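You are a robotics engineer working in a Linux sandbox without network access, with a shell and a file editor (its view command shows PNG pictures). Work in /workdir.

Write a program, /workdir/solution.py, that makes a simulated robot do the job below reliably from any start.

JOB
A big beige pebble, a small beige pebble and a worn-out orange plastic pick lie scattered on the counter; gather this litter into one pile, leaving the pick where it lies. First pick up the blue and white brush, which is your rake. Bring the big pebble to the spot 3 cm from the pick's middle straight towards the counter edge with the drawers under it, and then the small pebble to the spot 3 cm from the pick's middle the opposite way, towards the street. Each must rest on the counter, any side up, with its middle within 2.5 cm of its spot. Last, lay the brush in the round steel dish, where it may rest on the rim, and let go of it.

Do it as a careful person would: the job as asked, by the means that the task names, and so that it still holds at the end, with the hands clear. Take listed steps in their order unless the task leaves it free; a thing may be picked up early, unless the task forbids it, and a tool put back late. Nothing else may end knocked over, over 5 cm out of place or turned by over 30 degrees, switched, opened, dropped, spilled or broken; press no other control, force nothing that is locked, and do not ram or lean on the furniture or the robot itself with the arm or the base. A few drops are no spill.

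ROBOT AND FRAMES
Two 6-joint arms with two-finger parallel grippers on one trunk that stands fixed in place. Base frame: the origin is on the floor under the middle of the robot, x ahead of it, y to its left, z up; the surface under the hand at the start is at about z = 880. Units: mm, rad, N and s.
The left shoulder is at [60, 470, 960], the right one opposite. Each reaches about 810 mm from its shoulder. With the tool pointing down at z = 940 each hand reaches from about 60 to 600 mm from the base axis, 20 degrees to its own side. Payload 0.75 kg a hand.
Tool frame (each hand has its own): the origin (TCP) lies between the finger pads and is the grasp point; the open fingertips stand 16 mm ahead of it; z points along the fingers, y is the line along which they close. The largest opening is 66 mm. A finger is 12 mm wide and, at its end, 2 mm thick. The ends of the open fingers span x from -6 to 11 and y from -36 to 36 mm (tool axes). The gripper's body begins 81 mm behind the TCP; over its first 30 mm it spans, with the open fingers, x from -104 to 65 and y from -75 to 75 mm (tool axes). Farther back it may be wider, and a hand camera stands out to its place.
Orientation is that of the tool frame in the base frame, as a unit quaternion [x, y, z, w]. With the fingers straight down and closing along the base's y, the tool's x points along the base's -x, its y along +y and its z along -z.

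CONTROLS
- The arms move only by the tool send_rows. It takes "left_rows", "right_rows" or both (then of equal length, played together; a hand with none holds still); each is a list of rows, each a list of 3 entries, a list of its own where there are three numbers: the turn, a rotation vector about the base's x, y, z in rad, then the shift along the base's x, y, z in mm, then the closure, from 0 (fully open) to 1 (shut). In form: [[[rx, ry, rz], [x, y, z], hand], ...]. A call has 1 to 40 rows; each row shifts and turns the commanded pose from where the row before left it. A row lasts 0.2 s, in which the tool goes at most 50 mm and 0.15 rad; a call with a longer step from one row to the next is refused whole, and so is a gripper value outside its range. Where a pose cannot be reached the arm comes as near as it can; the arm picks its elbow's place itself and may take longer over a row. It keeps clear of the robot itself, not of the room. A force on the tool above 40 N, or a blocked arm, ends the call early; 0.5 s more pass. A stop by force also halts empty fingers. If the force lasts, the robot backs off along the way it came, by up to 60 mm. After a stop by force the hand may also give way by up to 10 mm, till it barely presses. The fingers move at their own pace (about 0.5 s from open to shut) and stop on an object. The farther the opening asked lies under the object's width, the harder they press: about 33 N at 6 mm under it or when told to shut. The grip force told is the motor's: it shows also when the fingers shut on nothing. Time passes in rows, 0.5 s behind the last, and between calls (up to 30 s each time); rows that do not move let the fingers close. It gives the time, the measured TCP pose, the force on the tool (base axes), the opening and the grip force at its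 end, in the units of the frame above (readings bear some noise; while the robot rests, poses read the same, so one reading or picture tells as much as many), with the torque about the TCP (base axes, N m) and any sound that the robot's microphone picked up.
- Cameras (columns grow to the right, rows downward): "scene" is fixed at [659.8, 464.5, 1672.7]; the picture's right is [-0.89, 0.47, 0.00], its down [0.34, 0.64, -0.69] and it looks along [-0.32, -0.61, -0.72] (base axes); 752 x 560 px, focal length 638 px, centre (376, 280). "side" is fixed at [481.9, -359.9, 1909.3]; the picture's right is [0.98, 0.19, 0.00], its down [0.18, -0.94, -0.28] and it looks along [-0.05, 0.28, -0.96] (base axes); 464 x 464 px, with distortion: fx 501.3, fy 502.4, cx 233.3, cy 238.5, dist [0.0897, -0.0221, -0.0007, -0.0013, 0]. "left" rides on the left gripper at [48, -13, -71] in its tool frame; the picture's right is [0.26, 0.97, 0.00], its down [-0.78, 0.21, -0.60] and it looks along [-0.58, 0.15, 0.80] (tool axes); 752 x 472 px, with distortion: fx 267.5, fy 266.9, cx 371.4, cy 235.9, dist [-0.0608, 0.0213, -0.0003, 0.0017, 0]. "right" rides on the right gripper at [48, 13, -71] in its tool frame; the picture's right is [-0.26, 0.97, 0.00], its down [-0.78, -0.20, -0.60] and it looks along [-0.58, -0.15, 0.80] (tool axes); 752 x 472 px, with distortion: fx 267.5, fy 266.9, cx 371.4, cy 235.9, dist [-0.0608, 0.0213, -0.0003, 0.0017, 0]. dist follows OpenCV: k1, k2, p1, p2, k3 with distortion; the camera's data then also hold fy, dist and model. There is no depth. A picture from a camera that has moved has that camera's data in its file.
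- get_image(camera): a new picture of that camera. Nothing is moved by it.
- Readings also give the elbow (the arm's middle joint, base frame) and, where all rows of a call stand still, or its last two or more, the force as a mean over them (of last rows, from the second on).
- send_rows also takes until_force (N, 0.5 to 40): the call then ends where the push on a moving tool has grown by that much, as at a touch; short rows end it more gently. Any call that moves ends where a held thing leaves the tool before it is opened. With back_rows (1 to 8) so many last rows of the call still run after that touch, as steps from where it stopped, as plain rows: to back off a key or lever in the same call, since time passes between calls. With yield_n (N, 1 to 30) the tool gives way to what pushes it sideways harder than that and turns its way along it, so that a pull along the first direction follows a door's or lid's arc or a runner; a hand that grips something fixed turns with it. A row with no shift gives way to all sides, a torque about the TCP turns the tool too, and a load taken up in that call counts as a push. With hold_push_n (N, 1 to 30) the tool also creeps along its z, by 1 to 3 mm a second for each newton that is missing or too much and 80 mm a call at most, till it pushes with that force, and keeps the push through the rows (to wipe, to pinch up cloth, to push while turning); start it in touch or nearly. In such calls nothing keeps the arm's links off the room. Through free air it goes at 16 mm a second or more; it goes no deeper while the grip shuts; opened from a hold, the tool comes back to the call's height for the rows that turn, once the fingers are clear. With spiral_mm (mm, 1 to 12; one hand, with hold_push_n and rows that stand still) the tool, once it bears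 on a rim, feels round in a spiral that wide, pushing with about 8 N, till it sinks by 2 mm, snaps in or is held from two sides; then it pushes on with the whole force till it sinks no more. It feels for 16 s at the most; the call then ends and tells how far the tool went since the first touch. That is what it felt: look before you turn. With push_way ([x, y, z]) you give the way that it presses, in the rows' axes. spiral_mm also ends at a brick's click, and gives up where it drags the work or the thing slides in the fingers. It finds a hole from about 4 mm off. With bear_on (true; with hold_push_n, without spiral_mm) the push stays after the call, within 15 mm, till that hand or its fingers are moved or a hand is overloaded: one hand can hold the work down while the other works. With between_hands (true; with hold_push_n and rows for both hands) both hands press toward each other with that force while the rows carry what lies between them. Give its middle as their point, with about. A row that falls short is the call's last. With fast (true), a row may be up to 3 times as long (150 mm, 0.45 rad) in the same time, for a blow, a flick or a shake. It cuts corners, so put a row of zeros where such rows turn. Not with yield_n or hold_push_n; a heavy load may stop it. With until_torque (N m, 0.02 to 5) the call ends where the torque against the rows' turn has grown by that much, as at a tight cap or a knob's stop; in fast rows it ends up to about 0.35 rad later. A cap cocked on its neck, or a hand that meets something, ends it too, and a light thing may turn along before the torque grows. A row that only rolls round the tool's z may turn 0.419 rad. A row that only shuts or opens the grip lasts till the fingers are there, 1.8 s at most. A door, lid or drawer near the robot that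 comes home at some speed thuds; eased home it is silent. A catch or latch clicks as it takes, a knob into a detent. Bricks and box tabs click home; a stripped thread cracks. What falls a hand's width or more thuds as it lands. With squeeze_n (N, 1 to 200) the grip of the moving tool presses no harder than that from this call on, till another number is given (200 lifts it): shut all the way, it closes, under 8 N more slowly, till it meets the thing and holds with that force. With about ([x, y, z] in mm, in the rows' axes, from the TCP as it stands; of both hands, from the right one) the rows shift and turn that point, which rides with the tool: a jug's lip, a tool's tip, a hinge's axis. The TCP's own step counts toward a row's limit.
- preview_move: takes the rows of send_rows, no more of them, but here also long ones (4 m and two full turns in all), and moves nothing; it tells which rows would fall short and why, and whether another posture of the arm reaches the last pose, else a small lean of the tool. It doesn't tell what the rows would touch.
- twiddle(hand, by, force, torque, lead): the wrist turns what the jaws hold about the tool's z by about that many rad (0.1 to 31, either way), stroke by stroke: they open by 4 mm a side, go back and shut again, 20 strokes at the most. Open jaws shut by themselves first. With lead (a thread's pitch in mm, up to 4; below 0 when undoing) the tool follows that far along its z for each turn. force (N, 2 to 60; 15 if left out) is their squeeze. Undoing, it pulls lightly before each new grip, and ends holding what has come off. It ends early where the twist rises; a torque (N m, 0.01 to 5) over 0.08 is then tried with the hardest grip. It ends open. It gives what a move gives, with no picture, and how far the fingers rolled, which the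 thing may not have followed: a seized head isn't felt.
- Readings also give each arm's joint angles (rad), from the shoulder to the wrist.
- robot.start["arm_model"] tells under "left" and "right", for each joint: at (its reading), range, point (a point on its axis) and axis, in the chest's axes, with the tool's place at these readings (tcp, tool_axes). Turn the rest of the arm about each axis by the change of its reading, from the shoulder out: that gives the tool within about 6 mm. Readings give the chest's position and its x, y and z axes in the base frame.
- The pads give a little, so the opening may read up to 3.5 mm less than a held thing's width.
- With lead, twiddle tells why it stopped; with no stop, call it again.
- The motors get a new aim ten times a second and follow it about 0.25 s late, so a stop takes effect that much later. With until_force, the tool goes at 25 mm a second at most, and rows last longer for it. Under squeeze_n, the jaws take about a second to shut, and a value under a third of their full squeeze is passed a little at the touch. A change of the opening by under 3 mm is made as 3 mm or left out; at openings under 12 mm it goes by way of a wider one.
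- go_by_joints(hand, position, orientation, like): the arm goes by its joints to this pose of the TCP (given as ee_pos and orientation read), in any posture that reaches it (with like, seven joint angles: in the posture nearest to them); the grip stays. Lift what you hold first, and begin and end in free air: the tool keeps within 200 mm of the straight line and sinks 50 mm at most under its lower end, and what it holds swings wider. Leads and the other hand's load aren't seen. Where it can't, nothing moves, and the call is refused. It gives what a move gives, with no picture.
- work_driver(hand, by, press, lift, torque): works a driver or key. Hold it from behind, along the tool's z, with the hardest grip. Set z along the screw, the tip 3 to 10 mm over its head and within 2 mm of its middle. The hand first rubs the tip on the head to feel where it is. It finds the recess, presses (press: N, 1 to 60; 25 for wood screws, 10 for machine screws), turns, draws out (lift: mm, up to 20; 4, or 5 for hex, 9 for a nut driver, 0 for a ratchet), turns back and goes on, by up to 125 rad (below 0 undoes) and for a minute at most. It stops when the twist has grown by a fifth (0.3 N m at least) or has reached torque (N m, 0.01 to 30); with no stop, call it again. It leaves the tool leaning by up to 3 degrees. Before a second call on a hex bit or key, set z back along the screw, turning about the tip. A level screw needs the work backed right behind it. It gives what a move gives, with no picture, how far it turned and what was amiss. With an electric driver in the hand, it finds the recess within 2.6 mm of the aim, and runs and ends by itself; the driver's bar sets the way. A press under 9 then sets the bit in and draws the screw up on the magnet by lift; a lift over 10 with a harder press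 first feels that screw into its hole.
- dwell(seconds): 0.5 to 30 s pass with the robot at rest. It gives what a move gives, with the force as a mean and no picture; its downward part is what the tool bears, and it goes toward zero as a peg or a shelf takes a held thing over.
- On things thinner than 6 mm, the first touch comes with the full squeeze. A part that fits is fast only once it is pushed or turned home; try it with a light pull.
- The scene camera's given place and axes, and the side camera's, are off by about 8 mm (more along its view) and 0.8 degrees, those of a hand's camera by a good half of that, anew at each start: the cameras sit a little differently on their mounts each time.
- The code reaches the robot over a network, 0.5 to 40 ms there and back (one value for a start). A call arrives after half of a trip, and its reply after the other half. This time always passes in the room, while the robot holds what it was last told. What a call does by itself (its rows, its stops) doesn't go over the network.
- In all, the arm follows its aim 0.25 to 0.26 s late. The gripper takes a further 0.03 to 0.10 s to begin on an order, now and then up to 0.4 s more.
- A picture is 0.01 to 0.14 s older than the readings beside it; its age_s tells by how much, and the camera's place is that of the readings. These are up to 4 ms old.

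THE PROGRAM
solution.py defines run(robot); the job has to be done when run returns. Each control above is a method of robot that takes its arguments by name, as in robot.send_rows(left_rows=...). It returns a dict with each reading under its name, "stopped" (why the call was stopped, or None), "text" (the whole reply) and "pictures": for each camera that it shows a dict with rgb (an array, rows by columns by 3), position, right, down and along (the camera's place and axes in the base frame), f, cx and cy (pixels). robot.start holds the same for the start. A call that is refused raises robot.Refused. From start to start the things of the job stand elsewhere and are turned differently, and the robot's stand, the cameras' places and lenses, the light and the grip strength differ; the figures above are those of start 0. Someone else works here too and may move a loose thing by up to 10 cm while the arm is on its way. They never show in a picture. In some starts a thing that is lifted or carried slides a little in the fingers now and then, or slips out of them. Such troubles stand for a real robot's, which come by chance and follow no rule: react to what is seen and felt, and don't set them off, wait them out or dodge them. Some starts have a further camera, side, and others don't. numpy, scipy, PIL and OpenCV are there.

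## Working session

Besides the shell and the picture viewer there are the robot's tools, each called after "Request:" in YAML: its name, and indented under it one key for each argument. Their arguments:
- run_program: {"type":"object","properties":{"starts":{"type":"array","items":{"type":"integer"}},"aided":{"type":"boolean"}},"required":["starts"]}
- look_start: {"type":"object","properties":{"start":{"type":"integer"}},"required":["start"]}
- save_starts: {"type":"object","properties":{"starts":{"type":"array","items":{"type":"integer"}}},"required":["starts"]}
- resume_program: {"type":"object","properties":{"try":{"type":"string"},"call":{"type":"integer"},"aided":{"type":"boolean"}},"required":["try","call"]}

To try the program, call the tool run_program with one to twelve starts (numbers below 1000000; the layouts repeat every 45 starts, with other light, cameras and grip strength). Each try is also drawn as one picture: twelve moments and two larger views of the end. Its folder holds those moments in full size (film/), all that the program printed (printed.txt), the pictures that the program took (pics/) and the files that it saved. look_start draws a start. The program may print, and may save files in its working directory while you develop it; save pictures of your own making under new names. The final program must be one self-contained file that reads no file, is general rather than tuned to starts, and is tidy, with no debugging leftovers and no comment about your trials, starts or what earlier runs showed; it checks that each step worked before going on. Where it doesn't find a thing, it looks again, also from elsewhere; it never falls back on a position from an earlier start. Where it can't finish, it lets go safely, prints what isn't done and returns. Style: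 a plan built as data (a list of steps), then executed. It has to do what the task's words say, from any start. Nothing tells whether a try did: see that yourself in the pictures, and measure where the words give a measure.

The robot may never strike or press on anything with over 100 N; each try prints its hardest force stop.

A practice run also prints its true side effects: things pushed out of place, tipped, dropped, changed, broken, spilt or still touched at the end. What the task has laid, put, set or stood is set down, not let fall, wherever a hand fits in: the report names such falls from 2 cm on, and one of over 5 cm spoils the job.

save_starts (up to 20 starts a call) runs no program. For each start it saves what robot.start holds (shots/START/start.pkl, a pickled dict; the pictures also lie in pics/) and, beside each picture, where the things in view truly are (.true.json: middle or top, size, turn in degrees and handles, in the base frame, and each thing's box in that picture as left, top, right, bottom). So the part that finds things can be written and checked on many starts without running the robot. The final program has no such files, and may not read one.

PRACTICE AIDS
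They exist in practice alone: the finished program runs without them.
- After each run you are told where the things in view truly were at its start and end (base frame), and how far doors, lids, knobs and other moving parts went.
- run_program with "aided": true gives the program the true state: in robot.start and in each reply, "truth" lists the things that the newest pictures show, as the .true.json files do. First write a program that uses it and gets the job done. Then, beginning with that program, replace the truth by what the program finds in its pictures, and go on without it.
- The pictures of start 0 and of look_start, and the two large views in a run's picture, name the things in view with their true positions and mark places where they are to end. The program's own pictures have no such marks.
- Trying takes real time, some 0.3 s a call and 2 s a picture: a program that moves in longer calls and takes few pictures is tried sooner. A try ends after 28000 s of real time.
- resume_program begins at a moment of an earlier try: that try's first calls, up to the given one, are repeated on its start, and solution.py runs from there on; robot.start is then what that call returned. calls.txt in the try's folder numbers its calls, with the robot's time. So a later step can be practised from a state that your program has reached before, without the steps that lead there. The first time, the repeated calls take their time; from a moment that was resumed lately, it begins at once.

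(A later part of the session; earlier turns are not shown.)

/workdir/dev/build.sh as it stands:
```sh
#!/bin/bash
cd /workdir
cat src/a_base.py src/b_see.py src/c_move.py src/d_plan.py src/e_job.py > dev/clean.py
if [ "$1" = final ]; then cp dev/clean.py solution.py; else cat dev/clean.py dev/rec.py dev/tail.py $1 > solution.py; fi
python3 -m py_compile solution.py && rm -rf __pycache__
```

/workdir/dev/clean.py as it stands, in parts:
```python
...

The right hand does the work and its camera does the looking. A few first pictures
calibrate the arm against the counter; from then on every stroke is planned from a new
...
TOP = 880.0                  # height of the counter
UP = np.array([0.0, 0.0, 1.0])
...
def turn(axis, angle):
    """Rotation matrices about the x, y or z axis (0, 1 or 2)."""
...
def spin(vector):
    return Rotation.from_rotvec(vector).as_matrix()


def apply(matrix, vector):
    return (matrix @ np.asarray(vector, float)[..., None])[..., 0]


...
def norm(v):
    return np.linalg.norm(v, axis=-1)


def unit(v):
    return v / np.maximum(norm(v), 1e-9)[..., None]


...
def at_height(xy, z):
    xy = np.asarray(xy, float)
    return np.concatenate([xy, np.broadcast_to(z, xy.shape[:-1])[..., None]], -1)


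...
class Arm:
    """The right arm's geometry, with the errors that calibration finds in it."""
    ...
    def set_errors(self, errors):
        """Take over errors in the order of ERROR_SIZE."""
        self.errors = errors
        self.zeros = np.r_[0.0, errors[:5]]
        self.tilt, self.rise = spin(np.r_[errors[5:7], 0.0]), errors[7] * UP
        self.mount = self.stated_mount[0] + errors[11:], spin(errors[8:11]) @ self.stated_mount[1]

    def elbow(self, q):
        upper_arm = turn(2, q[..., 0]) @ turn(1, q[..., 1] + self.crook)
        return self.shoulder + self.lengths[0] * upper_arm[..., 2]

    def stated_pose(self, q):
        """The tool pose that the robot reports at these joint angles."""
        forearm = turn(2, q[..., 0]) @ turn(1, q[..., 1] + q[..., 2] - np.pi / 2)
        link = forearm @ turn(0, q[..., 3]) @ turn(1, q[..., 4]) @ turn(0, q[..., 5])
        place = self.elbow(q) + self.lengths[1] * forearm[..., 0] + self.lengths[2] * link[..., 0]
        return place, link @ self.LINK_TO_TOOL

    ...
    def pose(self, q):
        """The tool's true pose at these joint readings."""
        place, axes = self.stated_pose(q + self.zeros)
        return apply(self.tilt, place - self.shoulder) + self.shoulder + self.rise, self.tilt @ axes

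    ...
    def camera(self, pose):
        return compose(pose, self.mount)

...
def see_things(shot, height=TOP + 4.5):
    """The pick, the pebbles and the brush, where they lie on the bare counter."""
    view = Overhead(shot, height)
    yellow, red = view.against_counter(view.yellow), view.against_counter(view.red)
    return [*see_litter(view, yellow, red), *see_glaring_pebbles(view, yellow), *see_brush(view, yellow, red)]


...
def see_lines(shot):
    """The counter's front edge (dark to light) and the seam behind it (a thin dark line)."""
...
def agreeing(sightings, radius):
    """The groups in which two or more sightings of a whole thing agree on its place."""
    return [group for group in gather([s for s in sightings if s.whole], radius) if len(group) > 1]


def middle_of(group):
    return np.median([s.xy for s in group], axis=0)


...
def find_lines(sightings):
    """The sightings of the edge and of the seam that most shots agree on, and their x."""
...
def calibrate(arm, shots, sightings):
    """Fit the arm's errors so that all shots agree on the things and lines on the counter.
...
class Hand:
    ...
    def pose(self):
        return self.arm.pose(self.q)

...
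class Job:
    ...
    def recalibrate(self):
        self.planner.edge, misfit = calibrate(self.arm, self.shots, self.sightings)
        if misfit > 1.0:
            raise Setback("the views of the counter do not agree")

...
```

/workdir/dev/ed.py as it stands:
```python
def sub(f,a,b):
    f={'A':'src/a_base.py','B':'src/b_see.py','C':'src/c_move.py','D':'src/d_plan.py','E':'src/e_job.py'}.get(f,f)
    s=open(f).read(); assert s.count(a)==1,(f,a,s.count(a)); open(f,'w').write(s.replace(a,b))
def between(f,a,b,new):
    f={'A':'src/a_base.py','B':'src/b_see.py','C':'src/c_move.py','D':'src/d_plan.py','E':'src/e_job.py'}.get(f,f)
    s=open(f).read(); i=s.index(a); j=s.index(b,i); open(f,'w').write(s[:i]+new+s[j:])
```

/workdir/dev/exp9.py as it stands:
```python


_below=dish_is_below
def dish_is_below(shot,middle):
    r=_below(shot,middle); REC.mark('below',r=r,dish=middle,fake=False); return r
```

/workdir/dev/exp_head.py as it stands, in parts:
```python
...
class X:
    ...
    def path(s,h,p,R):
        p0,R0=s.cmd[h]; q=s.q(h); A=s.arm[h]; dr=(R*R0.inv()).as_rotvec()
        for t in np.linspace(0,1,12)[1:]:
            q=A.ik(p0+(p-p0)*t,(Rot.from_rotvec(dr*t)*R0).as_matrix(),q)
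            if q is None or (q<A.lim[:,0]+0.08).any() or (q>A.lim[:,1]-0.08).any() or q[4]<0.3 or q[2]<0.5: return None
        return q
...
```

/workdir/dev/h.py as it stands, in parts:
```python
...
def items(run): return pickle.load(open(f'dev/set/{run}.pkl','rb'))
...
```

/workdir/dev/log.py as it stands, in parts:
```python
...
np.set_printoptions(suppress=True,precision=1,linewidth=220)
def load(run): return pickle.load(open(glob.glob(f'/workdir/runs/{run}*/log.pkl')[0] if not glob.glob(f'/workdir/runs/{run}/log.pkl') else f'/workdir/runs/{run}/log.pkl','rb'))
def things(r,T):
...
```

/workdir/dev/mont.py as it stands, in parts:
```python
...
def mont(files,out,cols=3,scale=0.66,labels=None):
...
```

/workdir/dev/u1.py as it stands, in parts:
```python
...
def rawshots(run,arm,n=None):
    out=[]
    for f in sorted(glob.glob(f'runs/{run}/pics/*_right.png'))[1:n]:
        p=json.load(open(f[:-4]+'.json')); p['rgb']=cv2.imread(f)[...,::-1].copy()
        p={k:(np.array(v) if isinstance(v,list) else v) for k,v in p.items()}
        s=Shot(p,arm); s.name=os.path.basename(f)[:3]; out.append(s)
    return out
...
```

```bash
cd /workdir; cat > dev/u2.py <<'E'
exec(open('dev/u1.py').read().split("if __name__=='__main__':\n    run")[0])
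run=sys.argv[1]; st=int(run.split('start')[1]); n=int(sys.argv[2])
start=pickle.load(open(f'shots/{st}/start.pkl','rb'))
arm=Arm(start); S=rawshots(run,arm,n+1); sig=[]
for s in S[:8]: sig+=see_things(s)+see_lines(s)
print(calibrate(arm,S[:8],sig)); print(np.round(arm.errors/arm.ERROR_SIZE,1))
for s in S[8:]:
    s.pose=arm.camera(arm.pose(s.joints)); sig+=see_things(s)+see_lines(s)
print(calibrate(arm,S,sig)); print(np.round(arm.errors/arm.ERROR_SIZE,1))
for s in S:
    print(s.name,np.round(s.joints,2),' | '.join('%s%s %s'%(a.kind,'' if a.whole else '?',np.round(a.xy,1).ravel()) for a in sig if a.shot is s))
mont([s.rgb[...,::-1] for s in S[:16]],'view/a.png',4,0.5,[s.name for s in S])
E
python3 dev/u2.py 023_start452 16; cp view/a.png view/b.png; head -60 runs/023_start454/calls.txt | cut -c1-150 | tail -30;  python3 dev/u2.py 023_start454 16
```

```text
((np.float64(228.0682090100413), np.float64(-0.016646023577504665)), np.float64(0.720832898669882))
[-0.8  0.4  1.2 -0.8 -0.3  0.2  0.1 -1.   0.2 -0.4 -0.1 -1.4 -0.   0.9]
((np.float64(228.70332296187468), np.float64(-0.02122877906848141)), np.float64(1.0728212283622196))
[-0.5 -0.1  1.3 -0.8 -0.4 -0.  -0.  -0.7 -0.5 -0.1 -0.1 -1.5 -0.2  1.3]
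004 [ 0.3 -0.   1.5  0.1  1.7  1.1] brush [ 300.2 -357.2] | edge [ 239.2 -591.5  236.1 -341.9] | seam [ 502.  -581.   497.4 -186.2]
007 [ 0.6  0.   1.4  0.1  1.6 -1.1] pick [365.6 -30. ] | pebble [282.2  34.9] | pebble [355.2 104.1] | edge [ 233.4 -187.2  215.5  513.5] | seam [ 496.5 -208.1  475.4  517.7]
010 [ 1.2  0.3  1.1 -0.1  1.5  2.4] pick [363.8 -31.4] | pebble [282.7  33.8] | pebble [356.3 103.1] | brush? [ 703.1 -448.9] | edge [ 233.6 -508.6  227.6   37.8] | seam [ 492.2 -463.2  488.8   85.3]
013 [ 1.4  0.5  1.1 -0.4  1.2  0.4] pebble [356.1 102.6] | edge [225.7 135.  222.8 292.2] | seam [492.7 -53.5 481.5 370.6]
015 [ 0.8  0.5  1.   0.3  1.2 -1. ] pebble [357.5 102.8] | edge [227.2  79.1 218.3 514.2] | seam [491.7  90.7 482.4 484.2]
018 [ 0.7  0.3  1.1  0.2  1.5 -2.6] pick [365.9 -33. ] | pebble [282.6  31.5] | pebble [355.6 101.5] | edge [ 232.6 -172.1  217.8  465.7] | seam [489.7  13.  477.9 475.8]
020 [ 0.8  0.2  1.2 -0.3  1.7 -2.8] pick [366.3 -32.6] | pebble [283.5  31.8] | brush [ 301.2 -361.1] | edge [ 237.9 -441.9  227.2   97.8] | seam [ 504.9 -548.4  496.3 -217.1]
023 [-0.4 -0.5  2.2  0.6  1.4 -2.1] pebble? [289.4  38.8] | brush [ 299.7 -356.3] | brush? [788.1 123.1] | edge [ 237.3 -372.6  233.7   49.9] | seam [ 499.8 -415.9  496.    45.9]
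026 [ 0.4 -0.5  2.3 -0.1  1.1  2.2] pick? [ 619.8 -534.5] | brush [ 300.7 -357.4] | edge [ 242.2 -641.3  235.5 -301.5]
029 [1.  0.1 2.  0.  0.4 0.3] pick [364.9 -30.5] | pebble? [284.3  36.8] | pebble [352.5 103.3] | seam [ 500.  -177.3  487.6   73. ]
031 [ 1.3  0.6  1.2 -0.7  0.9  1.4] pick [363.5 -31.8] | pebble? [285.8  33.6] | pebble [356.3 103.5] | seam [489.8  52.9 490.3 193.1]
034 [ 1.1  0.6  0.9 -0.   1.5  2.8] pebble [282.8  31.9] | edge [ 234.2 -348.1  225.7   67.7]
037 [ 1.3  0.7  0.9 -0.3  1.6 -0.7] pebble [283.9  34.6] | pebble [356.4 105.1] | edge [228.6  22.  219.7 342.6] | seam [494.5  22.3 488.1 185.9]
039 [ 0.8  0.7  1.   0.6  1.3 -1. ] pebble [358.1 103.8] | edge [226.5  87.8 224.3 219.5]
042 [ 1.1  0.6  0.9 -0.3  1.6 -2.9] pick [367.  -31.4] | pebble [282.7  32.8] | edge [ 240.4 -364.9  226.4   72.5] | seam [ 504.4 -268.9  499.1 -129. ]
044 [ 0.8 -0.4  2.2 -0.4  1.2 -2.9] brush [ 300.1 -359.2] | edge [ 238.  -471.4  233.4 -210.2]
31 67.3 s get_image
32 69.5 s send_rows
33 69.5 s get_image
34 71.2 s send_rows
35 76.7 s send_rows
36 76.7 s get_image
37 80.3 s send_rows
38 80.3 s get_image
39 83.0 s send_rows
40 83.0 s get_image
41 85.2 s send_rows
42 85.2 s get_image
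43 87.6 s send_rows
44 87.6 s get_image
45 94.2 s send_rows
46 94.2 s get_image
47 97.7 s send_rows
48 97.7 s get_image
49 100.5 s send_rows
50 100.5 s get_image
51 102.1 s send_rows
52 107.0 s send_rows
53 107.0 s get_image
54 110.8 s send_rows
55 110.8 s get_image
56 113.2 s send_rows
57 113.2 s get_image
58 117.5 s send_rows
59 117.5 s get_image
60 120.1 s send_rows
((np.float64(231.16126152042506), np.float64(0.002011671531753088)), np.float64(0.5711623817431335))
[ 0.  -0.5 -0.1  0.2  1.2 -1.2 -0.1  0.1  1.5 -0.1  0.2  0.4  0.2 -0.5]
((np.float64(230.16151971218628), np.float64(0.001492039720862202)), np.float64(1.0795588064275667))
[ 0.2 -0.3 -0.1  0.2  1.   0.6 -0.8 -1.1  0.9  0.8  0.2  0.1 -0.  -1.1]
004 [ 0.4  0.   1.4 -0.   1.9  1.1] brush? [ 770.6 -350.1] | edge [ 227.3 -588.9  230.8 -361.4] | seam [ 491.  -664.6  496.4 -237.2]
007 [ 0.6  0.1  1.4  0.1  1.6 -1.1] pick [ 425.3 -154.7] | pebble [373.8 125.9] | pebble [422.7 141.9] | brush [ 323.  -243.5] | edge [ 232.6 -228.9  225.5  327. ] | seam [ 496.7 -265.4  489.6  325.4]
010 [ 1.2  0.3  1.1 -0.1  1.5  2.4] pick [ 422.7 -156.7] | brush [ 316.9 -242.2] | edge [ 223.1 -612.7  230.7   25.4] | seam [ 481.8 -620.9  498.3   55.4]
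013 [ 1.4  0.5  1.1 -0.4  1.2  0.4] pebble [376.5 122.4] | pebble [427.  136.5] | edge [230.4 122.6 229.9 307.9] | seam [ 497.3 -109.7  494.8  338.6]
015 [ 0.8  0.5  1.   0.3  1.2 -1. ] pebble [377.  121.5] | pebble [426.2 136.5] | edge [230.8  30.  229.5 160.1] | seam [496.6  36.4 496.2 345. ]
018 [ 0.7  0.3  1.2  0.2  1.4 -2.6] pick [ 425.5 -159.8] | pebble [375.7 122.5] | pebble [424.1 137.9] | edge [ 231.6 -194.   228.9  359.9] | seam [494.9 -79.4 493.  343.8]
020 [ 0.8  0.2  1.1 -0.3  1.7 -2.8] pick [ 425.3 -158.1] | brush [ 321.2 -246.7] | edge [ 229.1 -448.2  231.7   90.9] | seam [ 495.8 -633.6  495.1 -108. ]
023 [-0.4 -0.6  2.2  0.5  1.4 -2.1] pebble? [428.2 126.7] | brush [ 322.5 -246.5] | edge [ 230.1 -407.5  233.8  -31.2] | seam [ 491.3 -469.3  494.1 -108. ]
026 [ 0.7 -0.3  2.2  0.   0.9  1.9] brush [ 322.  -240.3] | edge [ 227.1 -601.4  230.6 -232.8] | seam [ 489.6 -574.5  497.9 -197.1]
028 [ 0.8 -0.2  2.2  0.   0.4  0.3] pick [ 424.6 -155.3] | pebble? [372.  127.5] | pebble? [422.4 145.2] | pebble? [729.    7.6] | brush? [ 596.7 -346.8] | seam [ 498.8 -341.7  493.5   51.7]
031 [ 1.3  0.7  0.9 -0.6  1.   1.3] pebble [373.9 124.9] | pebble [425.6 138.5] | seam [493.6  88.5 496.  252.7]
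033 [ 1.   0.7  1.   0.3  0.8 -0.1] pebble [375.3 122.4] | pebble [426.2 136.9] | seam [496.3  44.4 496.  273. ]
036 [ 0.9  0.7  0.9  0.4  1.1 -1.3] pebble [376.6 121.1] | pebble [426.1 136.5] | edge [229.8  42.9 229.7 311.1] | seam [497.5  94.9 495.7 307.8]
038 [ 1.3  0.7  0.9 -0.6  1.   1.3] pebble [375.4 122.4] | pebble [427.1 136.2] | seam [494.7  81.1 497.2 254.1]
041 [0.6 0.6 1.  0.2 1.7 2.8] pick [ 425.3 -156.7] | brush [ 319.2 -244.9] | edge [ 228.4 -406.7  230.7   49.6]
043 [ 0.5 -0.1  2.   0.3  1.1  2.9] brush [ 320.2 -245.4] | edge [ 229.1 -372.2  230.4   25.4]
```

```bash
cd /workdir; cat > dev/u3.py <<'E'
exec(open('dev/u1.py').read().split("if __name__=='__main__':\n    run")[0])
import re
start0=pickle.load(open('shots/452/start.pkl','rb'))
def startof(run):
    st=int(run.split('start')[1])
    if os.path.exists(f'runs/{run}/log.pkl'): return load(run)[0][2]
    if os.path.exists(f'shots/{st}/start.pkl'): return pickle.load(open(f'shots/{st}/start.pkl','rb'))
    return None
runs=[os.path.basename(r) for r in sorted(glob.glob('runs/0*')) if os.path.basename(r)>='013' and len(glob.glob(r+'/pics/*_right.png'))>17]
for run in runs[int(sys.argv[1])::2]:
    start=startof(run)
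    if start is None: print(run,'nostart'); continue
    try:
        arm=Arm(start); S=rawshots(run,arm,17); sig=[]
        for s in S[:8]: sig+=see_things(s)+see_lines(s)
        m1=calibrate(arm,S[:8],sig)[1]
        for s in S[8:]:
            s.pose=arm.camera(arm.pose(s.joints)); sig+=see_things(s)+see_lines(s)
        m2=calibrate(arm,S,sig)[1]
        print(run,'%.2f %.2f'%(m1,m2),np.round(arm.errors/arm.ERROR_SIZE,1),flush=True)
    except Exception as e: print(run,'ERR',repr(e))
E
ls runs | wc -l; ls shots | tr '\n' ' '; for r in runs/*; do echo -n "$(basename $r):$(ls $r/pics 2>/dev/null| grep -c right.png):$(ls $r/log.pkl 2>/dev/null | wc -l) "; done; df -h /workdir | tail -1
```

```text
111
0 1 10 11 12 13 14 15 16 17 18 19 2 20 21 22 23 24 240 25 26 27 28 29 3 30 31 32 33 34 35 36 37 38 39 4 40 400 401 402 403 404 405 406 407 408 409 41 410 411 412 413 414 415 416 417 418 42 43 44 45 450 452 454 456 46 47 48 49 5 50 51 52 53 54 55 56 57 58 59 6 7 8 9 004_start5:8:1 005_start1:20:1 005_start5:20:1 005_start9:20:1 006_start1:11:1 006_start5:11:1 007_start17:41:1 007_start2:41:1 007_start20:41:1 007_start26:41:1 008_start1:1:1 008_start2:1:1 008_start5:1:1 008_start9:1:1 009_start1:54:1 009_start2:55:1 009_start5:63:1 009_start9:42:1 010_start0:65:1 010_start23:59:1 010_start3:47:1 010_start5:48:1 010_start8:52:1 010_start9:59:1 011_start49:13:1 011_start51:17:1 011_start52:57:1 011_start55:26:1 011_start56:45:1 011_start57:44:1 011_start58:56:1 011_start59:45:1 011_start60:61:1 011_start61:49:1 011_start63:60:1 011_start64:16:1 012_start12:49:1 012_start29:46:1 012_start33:52:1 012_start35:52:1 012_start42:69:1 012_start44:82:1 012_start49:81:1 012_start51:44:1 012_start55:48:1 012_start61:51:1 012_start64:48:1 012_start7:66:1 013_start28:54:1 013_start36:69:1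 013_start38:55:1 014_start13:40:1 014_start15:80:1 015_start0:65:1 015_start14:44:1 015_start18:45:1 015_start21:55:1 015_start22:58:1 015_start24:45:1 015_start25:48:1 015_start27:54:1 015_start30:48:1 015_start31:44:1 015_start32:44:1 015_start34:43:1 016_start127:45:0 016_start129:52:0 016_start130:52:0 016_start131:49:0 016_start133:51:0 016_start136:44:0 016_start137:55:0 016_start138:40:0 016_start143:57:0 016_start144:45:0 016_start152:51:0 016_start155:50:0 017_start14:33:1 017_start3:73:1 017_start34:30:1 018_start14:28:1 018_start3:90:1 018_start34:92:1 019_start3:49:1 019_start34:52:1 020_start229:65:1 020_start231:62:1 020_start235:60:1 020_start236:67:1 020_start237:57:1 020_start238:59:1 020_start240:63:1 020_start241:49:1 020_start244:133:1 020_start248:70:1 022_start240:82:1 022_start244:54:1 022_start40:52:1 022_start416:55:1 023_start450:71:0 023_start451:51:0 023_start452:89:0 023_start453:42:0 023_start454:89:0 023_start455:46:0 023_start456:63:0 023_start457:70:0 023_start458:48:0 023_start459:48:0 023_start460:61:0 023_start461:56:0 /dev/vda        252G  8.1G   74G  10% /
```

Request:
save_starts:
  starts: [451,453,455,457,458,459,460,461]

```text
shots/451: start.pkl, pics/000_scene.true.json, pics/000_right.true.json, pics/000_left.true.json, pics/000_side.true.json
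shots/453: start.pkl, pics/000_scene.true.json, pics/000_right.true.json, pics/000_left.true.json, pics/000_side.true.json
shots/455: start.pkl, pics/000_scene.true.json, pics/000_right.true.json, pics/000_left.true.json, pics/000_side.true.json
shots/457: start.pkl, pics/000_scene.true.json, pics/000_right.true.json, pics/000_left.true.json, pics/000_side.true.json
shots/458: start.pkl, pics/000_scene.true.json, pics/000_right.true.json, pics/000_left.true.json, pics/000_side.true.json
shots/459: start.pkl, pics/000_scene.true.json, pics/000_right.true.json, pics/000_left.true.json, pics/000_side.true.json
shots/460: start.pkl, pics/000_scene.true.json, pics/000_right.true.json, pics/000_left.true.json, pics/000_side.true.json
shots/461: start.pkl, pics/000_scene.true.json, pics/000_right.true.json, pics/000_left.true.json, pics/000_side.true.json
```

View /workdir/view/a.png

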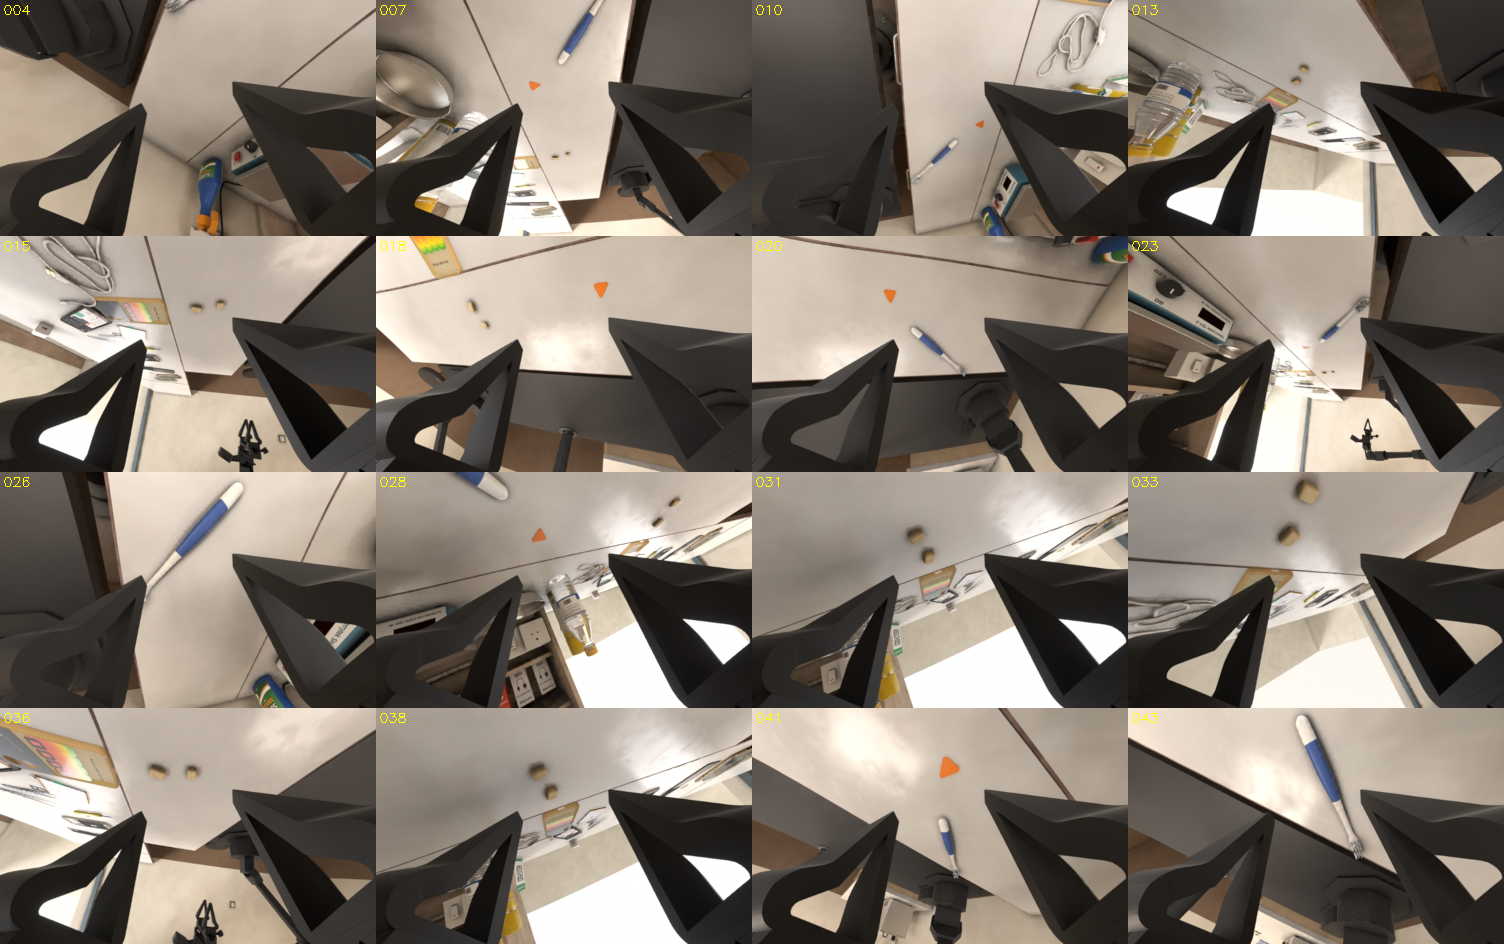

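```bash
cd /workdir; (python3 dev/u3.py 0 > /tmp/u30.txt &  python3 dev/u3.py 1 > /tmp/u31.txt; wait); cat /tmp/u30.txt /tmp/u31.txt | sort
```

```text
013_start28 0.59 0.95 [-0.5  0.4 -0.5 -0.2 -0.6 -0.4 -0.4 -0.5  0.  -0.6 -0.1 -0.  -0.4  0.1]
013_start36 0.26 0.33 [-0.2 -0.1  0.1  0.7  1.6  0.2  0.6 -0.2  0.6 -0.4  0.2  0.7  0.7 -0. ]
013_start38 0.25 0.35 [ 0.7 -0.1 -0.5  0.1 -0.7 -0.7 -1.9 -0.1  0.1  1.4 -0.1 -0.3 -0.7  0.2]
014_start13 0.26 0.31 [ 0.2 -0.1  0.  -0.4  2.  -0.1 -0.8 -0.2  1.4 -0.2  0.3  1.1  0.2 -2. ]
014_start15 0.27 0.43 [ 0.   0.4  0.7 -0.4  2.8  0.4 -0.6  0.1  0.4  0.   0.5 -0.7 -0.2  0.2]
015_start0 0.73 0.97 [-0.5  0.1 -0.3 -0.4  1.  -1.8 -1.1 -0.8 -0.5  0.2  0.2  0.1 -0.1 -2.5]
015_start14 0.43 0.71 [-0.4  0.2  0.6  0.5 -0.2 -0.1 -0.2 -0.4  1.4  1.1 -0.   1.6  0.3 -2. ]
015_start18 0.44 0.71 [-0.8  0.8  0.4 -0.5  0.5 -0.7 -0.7 -1.1 -0.3  0.3  0.1  0.7 -0.1 -2. ]
015_start21 0.27 0.40 [ 0.2 -0.3  0.8  0.4 -1.4  0.3  0.1 -0.1 -0.1  2.  -0.2  1.1  0.  -1.3]
015_start22 0.24 0.40 [-0.1  0.2 -0.7  0.7  1.2 -0.6 -0.8 -0.5 -0.3  0.8  0.2 -0.3  0.5  0.7]
015_start24 0.32 0.44 [ 0.1  0.4  0.5 -0.4  0.8  0.5 -1.1  0.   0.6 -0.8  0.2  1.  -0.6 -0.8]
015_start25 0.27 0.36 [ 0.1  0.1 -0.2 -0.1  0.2 -0.4 -1.  -0.1 -0.   0.1  0.  -0.1 -0.1  0.8]
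015_start27 0.24 0.36 [-0.6 -0.   0.7 -0.2 -0.1  0.6  1.5 -0.3 -1.2  0.9 -0.   0.4  0.2 -1.2]
015_start30 0.32 0.37 [-0.2  0.4 -0.9  0.6  0.1 -0.3 -0.1 -0.1 -1.3 -0.7  0.1 -0.4 -1.4  1.7]
015_start31 0.19 0.33 [-0.2 -0.6  0.2 -0.1 -0.7  0.1  1.  -0.5 -0.5 -0.4 -0.1 -0.6  0.5  0.3]
015_start32 0.35 0.37 [ 0.3 -0.6 -0.6 -0.9  0.9 -0.2 -0.7 -0.4  0.2  1.4  0.2  1.3  0.2 -1. ]
015_start34 0.24 0.31 [-0.1 -0.1  0.6  0.7  1.7  0.1  0.6  0.2 -0.6 -0.7  0.2 -1.2  0.4  0.9]
016_start127 nostart
016_start129 nostart
016_start130 nostart
016_start131 nostart
016_start133 nostart
016_start136 nostart
016_start137 nostart
016_start138 nostart
016_start143 nostart
016_start144 nostart
016_start152 nostart
016_start155 nostart
017_start14 0.43 0.79 [-0.3  0.1  0.6  0.5 -0.2  0.2 -0.4 -0.5  1.5  1.  -0.   1.7  0.3 -2. ]
017_start3 0.17 0.30 [-0.6  0.4 -0.3 -0.7  1.2 -0.5  0.8 -0.   0.5  0.9  0.2 -0.8 -0.2  0.8]
017_start34 0.30 0.34 [ 0.  -0.2  0.6  0.8  1.7  0.4  0.8  0.1 -0.4 -0.8  0.2 -1.1  0.4  0.9]
018_start14 0.52 0.69 [ 0.1 -0.1  0.6  0.5 -0.2  0.6  0.1 -0.5  1.4  1.3 -0.   1.5  0.3 -2.3]
018_start3 0.18 0.31 [-0.6  0.4 -0.3 -0.7  1.2 -0.5  0.8 -0.2  0.4  1.2  0.2 -0.9 -0.2  0.7]
018_start34 0.29 0.31 [-0.1  0.   0.6  0.7  1.7  0.2  0.8  0.3 -0.5 -0.9  0.2 -1.1  0.4  0.9]
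019_start3 0.18 0.24 [-0.6  0.4 -0.3 -0.7  1.2 -0.4  0.8 -0.1  0.4  1.1  0.2 -0.8 -0.2  0.8]
019_start34 0.23 0.26 [-0.1 -0.   0.6  0.7  1.7  0.3  0.7  0.3 -0.6 -0.7  0.3 -1.1  0.4  0.9]
020_start229 0.25 0.34 [ 0.5 -0.  -0.1  0.1  1.3 -0.2 -1.4  0.3 -0.1 -0.4  0.2  0.1  0.1 -1.4]
020_start231 0.52 0.67 [-0.3 -0.3  0.8  0.5  0.4  0.1  1.2 -0.4 -1.   0.8  0.1 -1.4 -0.2  0. ]
020_start235 0.26 0.31 [ 0.3 -0.6 -0.4  0.4  0.1  0.1  0.1  0.1 -0.7 -0.1 -0.  -0.5  0.2  0.3]
020_start236 0.23 0.33 [ 0.2  0.2 -0.4  0.6 -0.  -0.3 -1.  -0.3  0.1 -0.2  0.  -0.7 -0.6  0.5]
020_start237 0.17 0.31 [-0.3 -0.6  0.4 -0.2  0.6  0.1  0.4 -0.7 -1.5 -0.1  0.1 -1.1  0.4  1. ]
020_start238 0.55 0.66 [-0.4  0.1  0.  -0.4  2.  -0.8  0.3  0.   1.7  1.8  0.3 -1.5  0.6  1.9]
020_start240 0.49 0.57 [ 0.1  0.5  0.7 -0.5  2.7  0.2 -2.1 -0.2  0.9  0.2  0.4  0.6  0.8 -0. ]
020_start241 0.42 0.58 [-0.4  1.  -1.2 -0.1  0.8 -1.  -0.5 -0.1  0.5 -0.5  0.1 -2.1 -0.5  2. ]
020_start244 0.31 0.37 [-0.3  0.1 -0.5  0.3 -1.1 -0.4  0.3 -0.5 -0.4  0.  -0.2  0.2  1.2 -1.7]
020_start248 0.28 0.40 [ 0.1 -0.2 -0.1  0.7  0.4  0.2 -0.4 -0.3  0.1 -0.2  0.1  0.4 -0.1 -0.6]
022_start240 0.50 0.53 [-0.1  0.6  0.7 -0.5  2.7  0.3 -1.9 -0.2  0.7 -0.   0.4  0.7  0.7  0.1]
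022_start244 0.29 0.37 [-0.3 -0.  -0.5  0.3 -1.1 -0.4  0.6 -0.3 -0.5 -0.1 -0.2  0.2  1.2 -1.7]
022_start40 0.25 0.28 [ 0.1  0.2 -0.6 -0.1 -1.3 -0.4 -0.5 -0.  -1.2 -0.1 -0.2  0.4 -0.3 -1.5]
022_start416 0.39 0.56 [-0.2  0.3 -0.5  0.6 -0.  -1.  -0.7 -0.4  0.7  0.3  0.   0.2 -0.2 -1.4]
023_start450 0.62 0.68 [ 0.4 -0.4 -0.3 -0.4  1.1 -0.5 -0.7 -0.   0.4 -0.   0.2 -0.6  0.5 -0.7]
023_start451 0.28 0.34 [ 0.1 -0.2  0.4  0.5 -0.2  0.1 -0.2 -0.3 -1.9 -1.2 -0.  -1.  -0.8  0.9]
023_start452 0.72 1.07 [-0.5 -0.1  1.3 -0.8 -0.4 -0.  -0.  -0.7 -0.5 -0.1 -0.1 -1.5 -0.2  1.3]
023_start453 0.25 0.34 [-0.6  0.4 -0.3 -0.8  0.9 -0.3  0.8 -0.1 -1.6  0.2  0.1 -0.8  0.3  1.2]
023_start454 0.57 1.08 [ 0.2 -0.3 -0.1  0.2  1.   0.6 -0.8 -1.1  0.9  0.8  0.2  0.1 -0.  -1.1]
023_start455 0.26 0.33 [ 0.2 -0.2  0.1  0.5 -0.8 -0.3 -0.3 -0.1 -1.1 -0.1 -0.1  0.6  0.4 -0.9]
023_start456 0.24 0.25 [-0.2 -0.2  0.9  0.4  0.1  0.6  0.7 -0.3  0.   0.6  0.  -0.1  0.1 -0.2]
023_start457 0.43 0.62 [ 0.3 -0.6 -0.4 -0.   0.7 -0.5 -0.3 -0.5  0.5 -1.1  0.1  1.1  0.6 -0.2]
023_start458 0.28 0.34 [ 0.1 -0.4 -0.3  0.  -0.8 -0.9 -0.5 -0.5 -0.7  0.6 -0.1 -1.1 -0.7  1. ]
023_start459 0.26 0.30 [-0.  -0.1  0.8 -0.2 -2.3  0.6 -0.4 -0.4 -0.2 -1.2 -0.4  0.5  0.6 -0. ]
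023_start460 0.23 0.34 [ 0.2 -0.6 -0.4  0.4  0.1 -0.   0.6  0.1 -0.7  0.2  0.   1.  -0.1 -0.3]
023_start461 0.30 0.42 [ 0.2  0.2 -0.4  0.6 -0.2 -0.4 -1.4 -0.3 -0.8 -0.2 -0.1 -0.1  0.2 -1.4]
```

```bash
cd /workdir; cat > dev/u4.py <<'E'
exec(open('dev/u3.py').read().split("runs=[")[0])
out={}
for run in ['023_start452','023_start454','015_start0','013_start28','015_start14','015_start18','023_start450','020_start231','020_start238','020_start241','022_start240','023_start457','023_start456','020_start229','015_start21'][int(sys.argv[1])::2]:
    start=startof(run); arm=Arm(start); S=rawshots(run,arm,33 if run[-3:] in('452','454') else 17); sig=[]
    for s in S[:8]: sig+=see_things(s)+see_lines(s)
    calibrate(arm,S[:8],sig)
    for s in S[8:]:
        s.pose=arm.camera(arm.pose(s.joints)); sig+=see_things(s)+see_lines(s)
    edge,m=calibrate(arm,S,sig)
    for s in S: s.rgb=None
    start={k:v for k,v in start.items()}
    start['pictures']={'right':{k:v for k,v in start['pictures']['right'].items() if k!='rgb'}}
    lines,offsets=find_lines(sig)
    groups=[g for kind in ('pick','brush','pebble') for g in agreeing([s for s in sig if s.kind==kind],8)]
    out[run]=dict(start=start,errors=arm.errors,q=np.array([s.joints for s in S]),edge=edge,offsets=offsets,
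        lines=[(S.index(s.shot),s.kind=='seam',s.rays) for s in lines],
        marks=[(S.index(s.shot),i,s.kind,s.rays,s.height) for i,g in enumerate(groups) for s in g],mid=[middle_of(g) for g in groups])
    print(run,m,flush=True)
pickle.dump(out,open(f'dev/calib{sys.argv[1]}.pkl','wb'))
E
(python3 dev/u4.py 0 & python3 dev/u4.py 1; wait)
cat > dev/u5.py <<'E'
exec(open('dev/u1.py').read().split("import json")[0])
D={**pickle.load(open('dev/calib0.pkl','rb')),**pickle.load(open('dev/calib1.pkl','rb'))}
EX={'focal':(1,0.02),'centre':(2,0.02),'k1':(1,0.02),'sag':(3,0.01),'gain':(6,0.01),'back':(6,0.005),'len':(3,3.),'roll2':(1,0.02),'ecc':(12,0.01),'wristsag':(2,0.02)}
def fit(d,extra,show=False):
    arm=Arm(d['start']); q=d['q']; n=14
    L0=arm.lengths
    ls=np.array([l[0] for l in d['lines']]); lk=np.array([l[1] for l in d['lines']],int); lr=np.array([l[2] for l in d['lines']])
    ms=np.array([m[0] for m in d['marks']]); mk=np.array([m[1] for m in d['marks']]); mr=np.array([m[3] for m in d['marks']]); mh=np.array([m[4] for m in d['marks']])
    w=np.array([{"pick": 1.0, "pebble": 0.8, "brush": 0.3}[m[2]] for m in d['marks']])
    ne=sum(EX[e][0] for e in extra)
    going=np.sign(np.diff(np.r_[[np.array(d['start']['right_joint angles'])[Arm.JOINTS]],q],axis=0))
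    def res(x):
        arm.set_errors(x[:n]*arm.ERROR_SIZE); P={};i=n
        for e in extra: P[e]=x[i:i+EX[e][0]]*EX[e][1]; i+=EX[e][0]
        qq=q.copy()
        arm.lengths=L0+P.get('len',np.zeros(3))
        if 'gain' in P: qq+=P['gain']*(q-q.mean(0))
        if 'back' in P: qq+=P['back']*going
        if 'ecc' in P: qq+=P['ecc'][:6]*np.sin(q)+P['ecc'][6:]*np.cos(q)
        if 'sag' in P:
            el=L0[0]*np.sin(q[:,1]+arm.crook); fo=L0[1]*np.sin(q[:,1]+q[:,2]); ha=100*np.cos(q[:,1]+q[:,2]-np.pi/2+q[:,4])
            qq[:,1]+=P['sag'][0]*(19*el+12*fo+7*ha)/5000; qq[:,2]+=P['sag'][1]*(12*fo+7*ha)/3000; qq[:,4]+=P['sag'][2]*ha/100
        if 'wristsag' in P:
            fa=turn(2,q[:,0])@turn(1,q[:,1]+q[:,2]-np.pi/2); z=arm.stated_pose(q)[1][...,2]; tq=np.cross(z,-UP)
            qq[:,3]+=P['wristsag'][0]*(tq*fa[...,0]).sum(1); qq[:,4]+=P['wristsag'][1]*(tq*(fa@turn(0,q[:,3]))[...,1]).sum(1)
        place,axes=arm.camera(arm.pose(qq))
        if 'roll2' in P:
            el=arm.elbow(qq); ax=unit(el-arm.shoulder); R=spin(ax*P['roll2'][0]); place=el+apply(R,place-el); axes=R@axes
        def lens(r):
            xy=r[...,:2]/r[...,2:]
            xy=xy*(1+P.get('focal',0)+P.get('k1',0)*(xy**2).sum(-1,keepdims=True))+P.get('centre',0)
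            return unit(np.concatenate([xy,np.ones_like(xy[...,:1])],-1))
        y=x[n+ne:]
        marks=at_height(y[3:].reshape(-1,2)[mk],mh)
        things=(unit(apply(axes[ms].mT,marks-place[ms]))-lens(mr))[:,:2]
        on=at_height(np.c_[y[lk],0*lk],TOP); normal=unit(np.cross([y[2]/1000,1,0],on-place[ls]))
        along=apply(lens(lr),apply(axes[ls].mT,normal))
        return 300*np.r_[things*w[:,None],along]
    def soft(x):
        off=res(x); ex=(norm(off)[:,None])**2+1e-9
        return np.r_[np.ravel(off*np.sqrt(np.log1p(ex)/ex)),0.4*x[:n+ne]]
    x=np.r_[d['errors']/arm.ERROR_SIZE,np.zeros(ne),d['offsets'],d['edge'][1]*1000,np.ravel(d['mid'])]
    r=least_squares(soft,x,x_scale='jac',max_nfev=40)
    return np.median(norm(res(r.x))),r.cost,r.x[n:n+ne],r.x[:n]
if __name__=='__main__':
    names=[()]+[(e,) for e in EX]
    print(' '*14,' '.join('%9s'%('+'.join(e) or '-') for e in names))
    for run,d in D.items():
        print('%-14s'%run,' '.join('%5.2f/%3d'%fit(d,e)[:2] for e in names),flush=True)
E
python3 dev/u5.py
```

```text
023_start454 1.1972046002675996
023_start452 1.1371770479821952
013_start28 0.9535361993267201
015_start0 0.9663503000901954
015_start18 0.7088247102732737
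015_start14 0.7134964129404764
020_start231 0.6689161715909452
023_start450 0.6782254927139827
020_start241 0.5812999055532355
020_start238 0.661930836344144
023_start457 0.6220156478665124
020_start229 0.33534650986373993
022_start240 0.5269405624133863
023_start456 0.2523093225711503
015_start21 0.39910975699727214
                       -     focal    centre        k1       sag      gain      back       len     roll2       ecc  wristsag
023_start452    1.14/ 57  1.17/ 57  1.11/ 57  1.08/ 56  1.13/ 56  1.00/ 50  0.71/ 40  1.14/ 57  1.19/ 57  0.84/ 49  1.18/ 57
015_start0      0.97/ 24  0.90/ 23  0.95/ 24  1.05/ 24  1.00/ 24  0.60/ 14  0.54/ 10  1.03/ 23  1.06/ 23  0.58/ 14  0.93/ 22
015_start14     0.71/ 23  0.75/ 23  0.81/ 22  0.70/ 23  0.75/ 22  0.62/ 20  0.54/ 15  0.68/ 21  0.72/ 21  0.71/ 19  0.80/ 23
023_start450    0.68/ 11  0.66/ 11  0.68/ 11  0.67/ 11  0.68/ 11  0.46/  8  0.37/  5  0.69/ 11  0.69/ 11  0.39/  7  0.66/ 11
020_start238    0.66/ 16  0.64/ 16  0.58/ 16  0.68/ 16  0.66/ 16  0.62/ 13  0.49/  8  0.67/ 16  0.65/ 16  0.55/ 12  0.71/ 16
022_start240    0.53/ 15  0.53/ 15  0.53/ 14  0.56/ 14  0.50/ 14  0.47/ 13  0.51/ 14  0.53/ 14  0.54/ 15  0.48/ 13  0.58/ 14
023_start456    0.25/  3  0.26/  3  0.27/  3  0.26/  3  0.24/  3  0.24/  2  0.25/  2  0.25/  3  0.27/  3  0.23/  2  0.27/  3
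015_start21     0.40/  6  0.41/  6  0.36/  6  0.40/  6  0.38/  6  0.37/  6  0.32/  4  0.39/  6  0.35/  6  0.33/  5  0.40/  6
023_start454    1.20/ 53  1.20/ 53  0.97/ 50  1.18/ 53  1.04/ 52  0.84/ 45  0.74/ 39  1.18/ 53  1.13/ 53  0.83/ 43  1.19/ 53
013_start28     0.95/ 24  0.89/ 24  0.90/ 22  0.90/ 24  0.92/ 23  0.68/ 17  0.67/ 15  0.95/ 24  0.89/ 24  0.73/ 17  0.81/ 22
015_start18     0.71/ 17  0.68/ 17  0.65/ 17  0.70/ 17  0.67/ 17  0.57/ 16  0.49/ 13  0.69/ 17  0.66/ 17  0.54/ 14  0.67/ 17
020_start231    0.67/ 18  0.69/ 18  0.73/ 18  0.67/ 18  0.63/ 17  0.55/ 14  0.44/ 11  0.66/ 17  0.70/ 17  0.44/ 11  0.67/ 18
020_start241    0.58/ 11  0.61/ 11  0.59/ 11  0.59/ 11  0.61/ 11  0.58/ 10  0.40/  8  0.62/ 11  0.58/ 11  0.43/  8  0.60/ 11
023_start457    0.62/ 13  0.61/ 13  0.61/ 12  0.62/ 13  0.56/ 12  0.49/ 10  0.40/  9  0.56/ 13  0.63/ 13  0.45/  9  0.59/ 13
020_start229    0.34/  5  0.34/  5  0.32/  4  0.34/  5  0.34/  5  0.28/  4  0.28/  4  0.33/  5  0.35/  5  0.27/  4  0.34/  5
```

```bash
cd /workdir; cat > dev/u6.py <<'E'
src=open('dev/u5.py').read().split("if __name__=='__main__'")[0]
src=src.replace("EX={","EX={'gsign':(3,0.005),'back3':(3,0.005),'back0':(1,0.005),")
src=src.replace("        place,axes=arm.camera(arm.pose(qq))","""        if 'back0' in P: qq[:,0]+=P['back0']*going[:,0]
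        if 'back3' in P: qq[:,[0,3,5]]+=P['back3']*going[:,[0,3,5]]
        if 'gsign' in P:
            fa=turn(2,q[:,0])@turn(1,q[:,1]+q[:,2]-np.pi/2); pl,ax=arm.stated_pose(q); wr=pl-L0[2]*ax[...,2]
            com=pl+apply(ax,COM); tq=np.cross(com-wr,-UP)
            qq[:,3]+=P['gsign'][0]*np.tanh((tq*fa[...,0]).sum(1)/5); qq[:,4]+=P['gsign'][1]*np.tanh((tq*(fa@turn(0,q[:,3]))[...,1]).sum(1)/5)
            qq[:,5]+=P['gsign'][2]*np.tanh((tq*ax[...,2]).sum(1)/1)
        place,axes=arm.camera(arm.pose(qq))""")
exec(src)
COM=np.array([5.,0,-110])
np.set_printoptions(precision=1)
for run,d in D.items():
    print(run,'%.2f/%d'%fit(d,())[:2])
    for e in (('back',),('back0',),('back3',),('gsign',),('back','gsign')):
        m,c,x,_=fit(d,e); print('    %-12s %.2f/%d'%('+'.join(e),m,c),x*5,flush=True)
E
python3 dev/u6.py
```

```text
023_start452 1.14/57
    back         0.71/40 [-0.2 -1.2 -2.1 -2.1 -0.5 -6.1]
    back0        1.09/55 [-1.2]
    back3        0.91/44 [-0.7 -1.7 -5.6]
    gsign        1.11/57 [ 1.  -0.4  0.5]
    back+gsign   0.69/40 [-0.3 -1.2 -2.  -2.  -0.6 -6.2  0.6 -0.5  0.5]
015_start0 0.97/24
    back         0.54/10 [-0.6 -1.  -1.3 -2.3 -0.9 -6.7]
    back0        0.95/24 [-0.1]
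    back3        0.56/12 [-0.  -2.1 -6.9]
    gsign        0.84/19 [ 2.4 -0.1  6.5]
    back+gsign   0.44/9 [-1.5 -1.  -1.4 -1.6 -0.9 -5.8  2.8  0.1  2.2]
015_start14 0.71/23
    back         0.54/15 [-0.7  1.  -0.3 -1.  -1.6 -5.4]
    back0        0.74/22 [-0.9]
    back3        0.75/19 [-0.8 -1.7 -5.1]
    gsign        0.79/22 [-0.6  1.9  2.9]
    back+gsign   0.59/15 [-0.9  0.9 -0.3 -1.2 -1.5 -5.1  0.1  0.4  1.7]
023_start450 0.68/11
    back         0.37/5 [-0.5 -0.5 -0.9 -0.7 -0.  -3.7]
    back0        0.66/11 [-0.3]
    back3        0.48/7 [-0.  -0.5 -3.8]
    gsign        0.57/10 [1.4 0.2 3.5]
    back+gsign   0.43/5 [-0.9 -0.4 -0.9 -0.4 -0.1 -3.2  1.3 -0.5  1.3]
020_start238 0.66/16
    back         0.49/8 [-0.4  0.9  0.3 -1.  -1.1 -5.5]
    back0        0.66/16 [-0.]
    back3        0.49/10 [-0.3 -1.  -5.4]
    gsign        0.64/15 [-0.6  0.7  4.1]
    back+gsign   0.47/8 [-0.4  1.   0.3 -1.  -1.1 -5.4  0.  -0.2  0.2]
022_start240 0.53/15
    back         0.51/14 [-0.2  1.7  0.5  0.9  0.5  0. ]
    back0        0.55/15 [-0.3]
    back3        0.60/14 [-0.2  0.8 -0.1]
    gsign        0.51/14 [-1.9 -0.   1.3]
    back+gsign   0.50/13 [-0.1  2.   0.5  0.5  0.5  0.2 -1.   1.4  0.8]
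023_start456 0.25/3
    back         0.25/2 [-0.   0.2  0.2 -0.2 -0.6 -1.1]
    back0        0.25/3 [0.]
    back3        0.28/3 [ 0.  -0.  -1.1]
    gsign        0.28/3 [-0.4  0.2  0.7]
    back+gsign   0.24/2 [ 0.   0.2  0.1 -0.2 -0.6 -1.  -0.2 -0.1  0.1]
015_start21 0.40/6
    back         0.32/4 [-0.1  0.   0.1 -0.1 -1.  -1.1]
    back0        0.38/6 [-0.1]
    back3        0.36/5 [ 0.   0.3 -1. ]
    gsign        0.38/6 [ 0.5 -0.2  0.1]
    back+gsign   0.26/4 [-0.1  0.1  0.1  0.1 -1.  -1.3  0.8 -0.4 -0.7]
023_start454 1.20/53
    back         0.74/39 [-0.5  0.2 -0.3 -1.4 -0.8 -8.6]
    back0        1.11/52 [-0.8]
    back3        0.85/40 [-0.5 -1.4 -8.2]
    gsign        1.12/52 [-0.7 -1.3  1.5]
    back+gsign   0.78/37 [-0.7 -0.  -0.6 -1.2 -0.9 -8.5  0.1 -1.6  1.9]
013_start28 0.95/24
    back         0.67/15 [-1.5 -0.1 -1.1  1.3 -1.1 -4.7]
    back0        0.85/22 [-2.1]
    back3        0.78/16 [-1.6  2.2 -4.5]
    gsign        0.82/22 [-2.7 -1.6  5.8]
    back+gsign   0.62/13 [-2.1 -0.3 -1.4  2.  -1.5 -4.4  1.3 -1.4  1.8]
015_start18 0.71/17
    back         0.49/13 [-0.4  0.2 -1.3 -0.3 -0.3 -2.7]
    back0        0.69/17 [-0.4]
    back3        0.55/15 [-0.3  0.1 -2.4]
    gsign        0.63/17 [-0.9 -0.9  0.9]
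    back+gsign   0.44/13 [-0.7  0.3 -1.2  0.1 -0.5 -2.9  1.6 -1.1 -0.4]
020_start231 0.67/18
    back         0.44/11 [-0.5 -0.1 -0.7 -1.7 -1.5 -3.9]
    back0        0.66/18 [-0.2]
    back3        0.50/14 [-0.2 -1.8 -3.6]
    gsign        0.67/18 [0.5 0.3 2. ]
    back+gsign   0.41/11 [-0.8  0.1 -0.5 -1.6 -1.6 -4.2  1.4 -0.5 -1. ]
020_start241 0.58/11
    back         0.40/8 [-0.6 -2.  -1.4 -1.5 -0.5 -2.8]
    back0        0.58/11 [-0.2]
    back3        0.57/10 [-0.2 -0.5 -2.1]
    gsign        0.59/11 [ 0.4 -0.4  1.4]
    back+gsign   0.44/8 [-0.7 -2.  -1.4 -1.4 -0.5 -2.6  0.2 -0.3  1. ]
023_start457 0.62/13
    back         0.40/9 [-0.2 -0.8 -0.9 -0.1 -0.6 -3.7]
    back0        0.60/13 [-0.3]
    back3        0.47/10 [ 0.  -0.1 -3.7]
    gsign        0.58/11 [-0.9 -2.1  4.4]
    back+gsign   0.36/8 [-0.3 -0.7 -0.9 -0.2 -0.7 -3.2 -0.5 -2.1  1.9]
020_start229 0.34/5
    back         0.28/4 [-0.1  0.  -0.1  0.1 -0.5 -1.5]
    back0        0.32/5 [-0.3]
    back3        0.26/4 [-0.1  0.2 -1.5]
    gsign        0.37/5 [-0.3  0.5  0.6]
    back+gsign   0.28/4 [-0.1 -0.  -0.1  0.2 -0.5 -1.5  0.3  0.1  0.1]
```

```bash
cd /workdir; python3 - <<'E'
exec(open('dev/ed.py').read())
sub('E','if misfit > 1.0:','if misfit > 3.0:')
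E
dev/build.sh dev/exp9.py; cat runs/023_start450/printed.txt runs/023_start456/printed.txt runs/023_start457/printed.txt
```

```text
Trying again: the fingers did not close on the brush.
Trying again: the fingers did not close on the brush.
Trying again: the fingers did not close on the brush.
Both pebbles lie by the pick and the brush lies in the dish.
Trying again: the fingers did not close on the brush.
Both pebbles lie by the pick and the brush lies in the dish.
Both pebbles lie by the pick and the brush lies in the dish.
```

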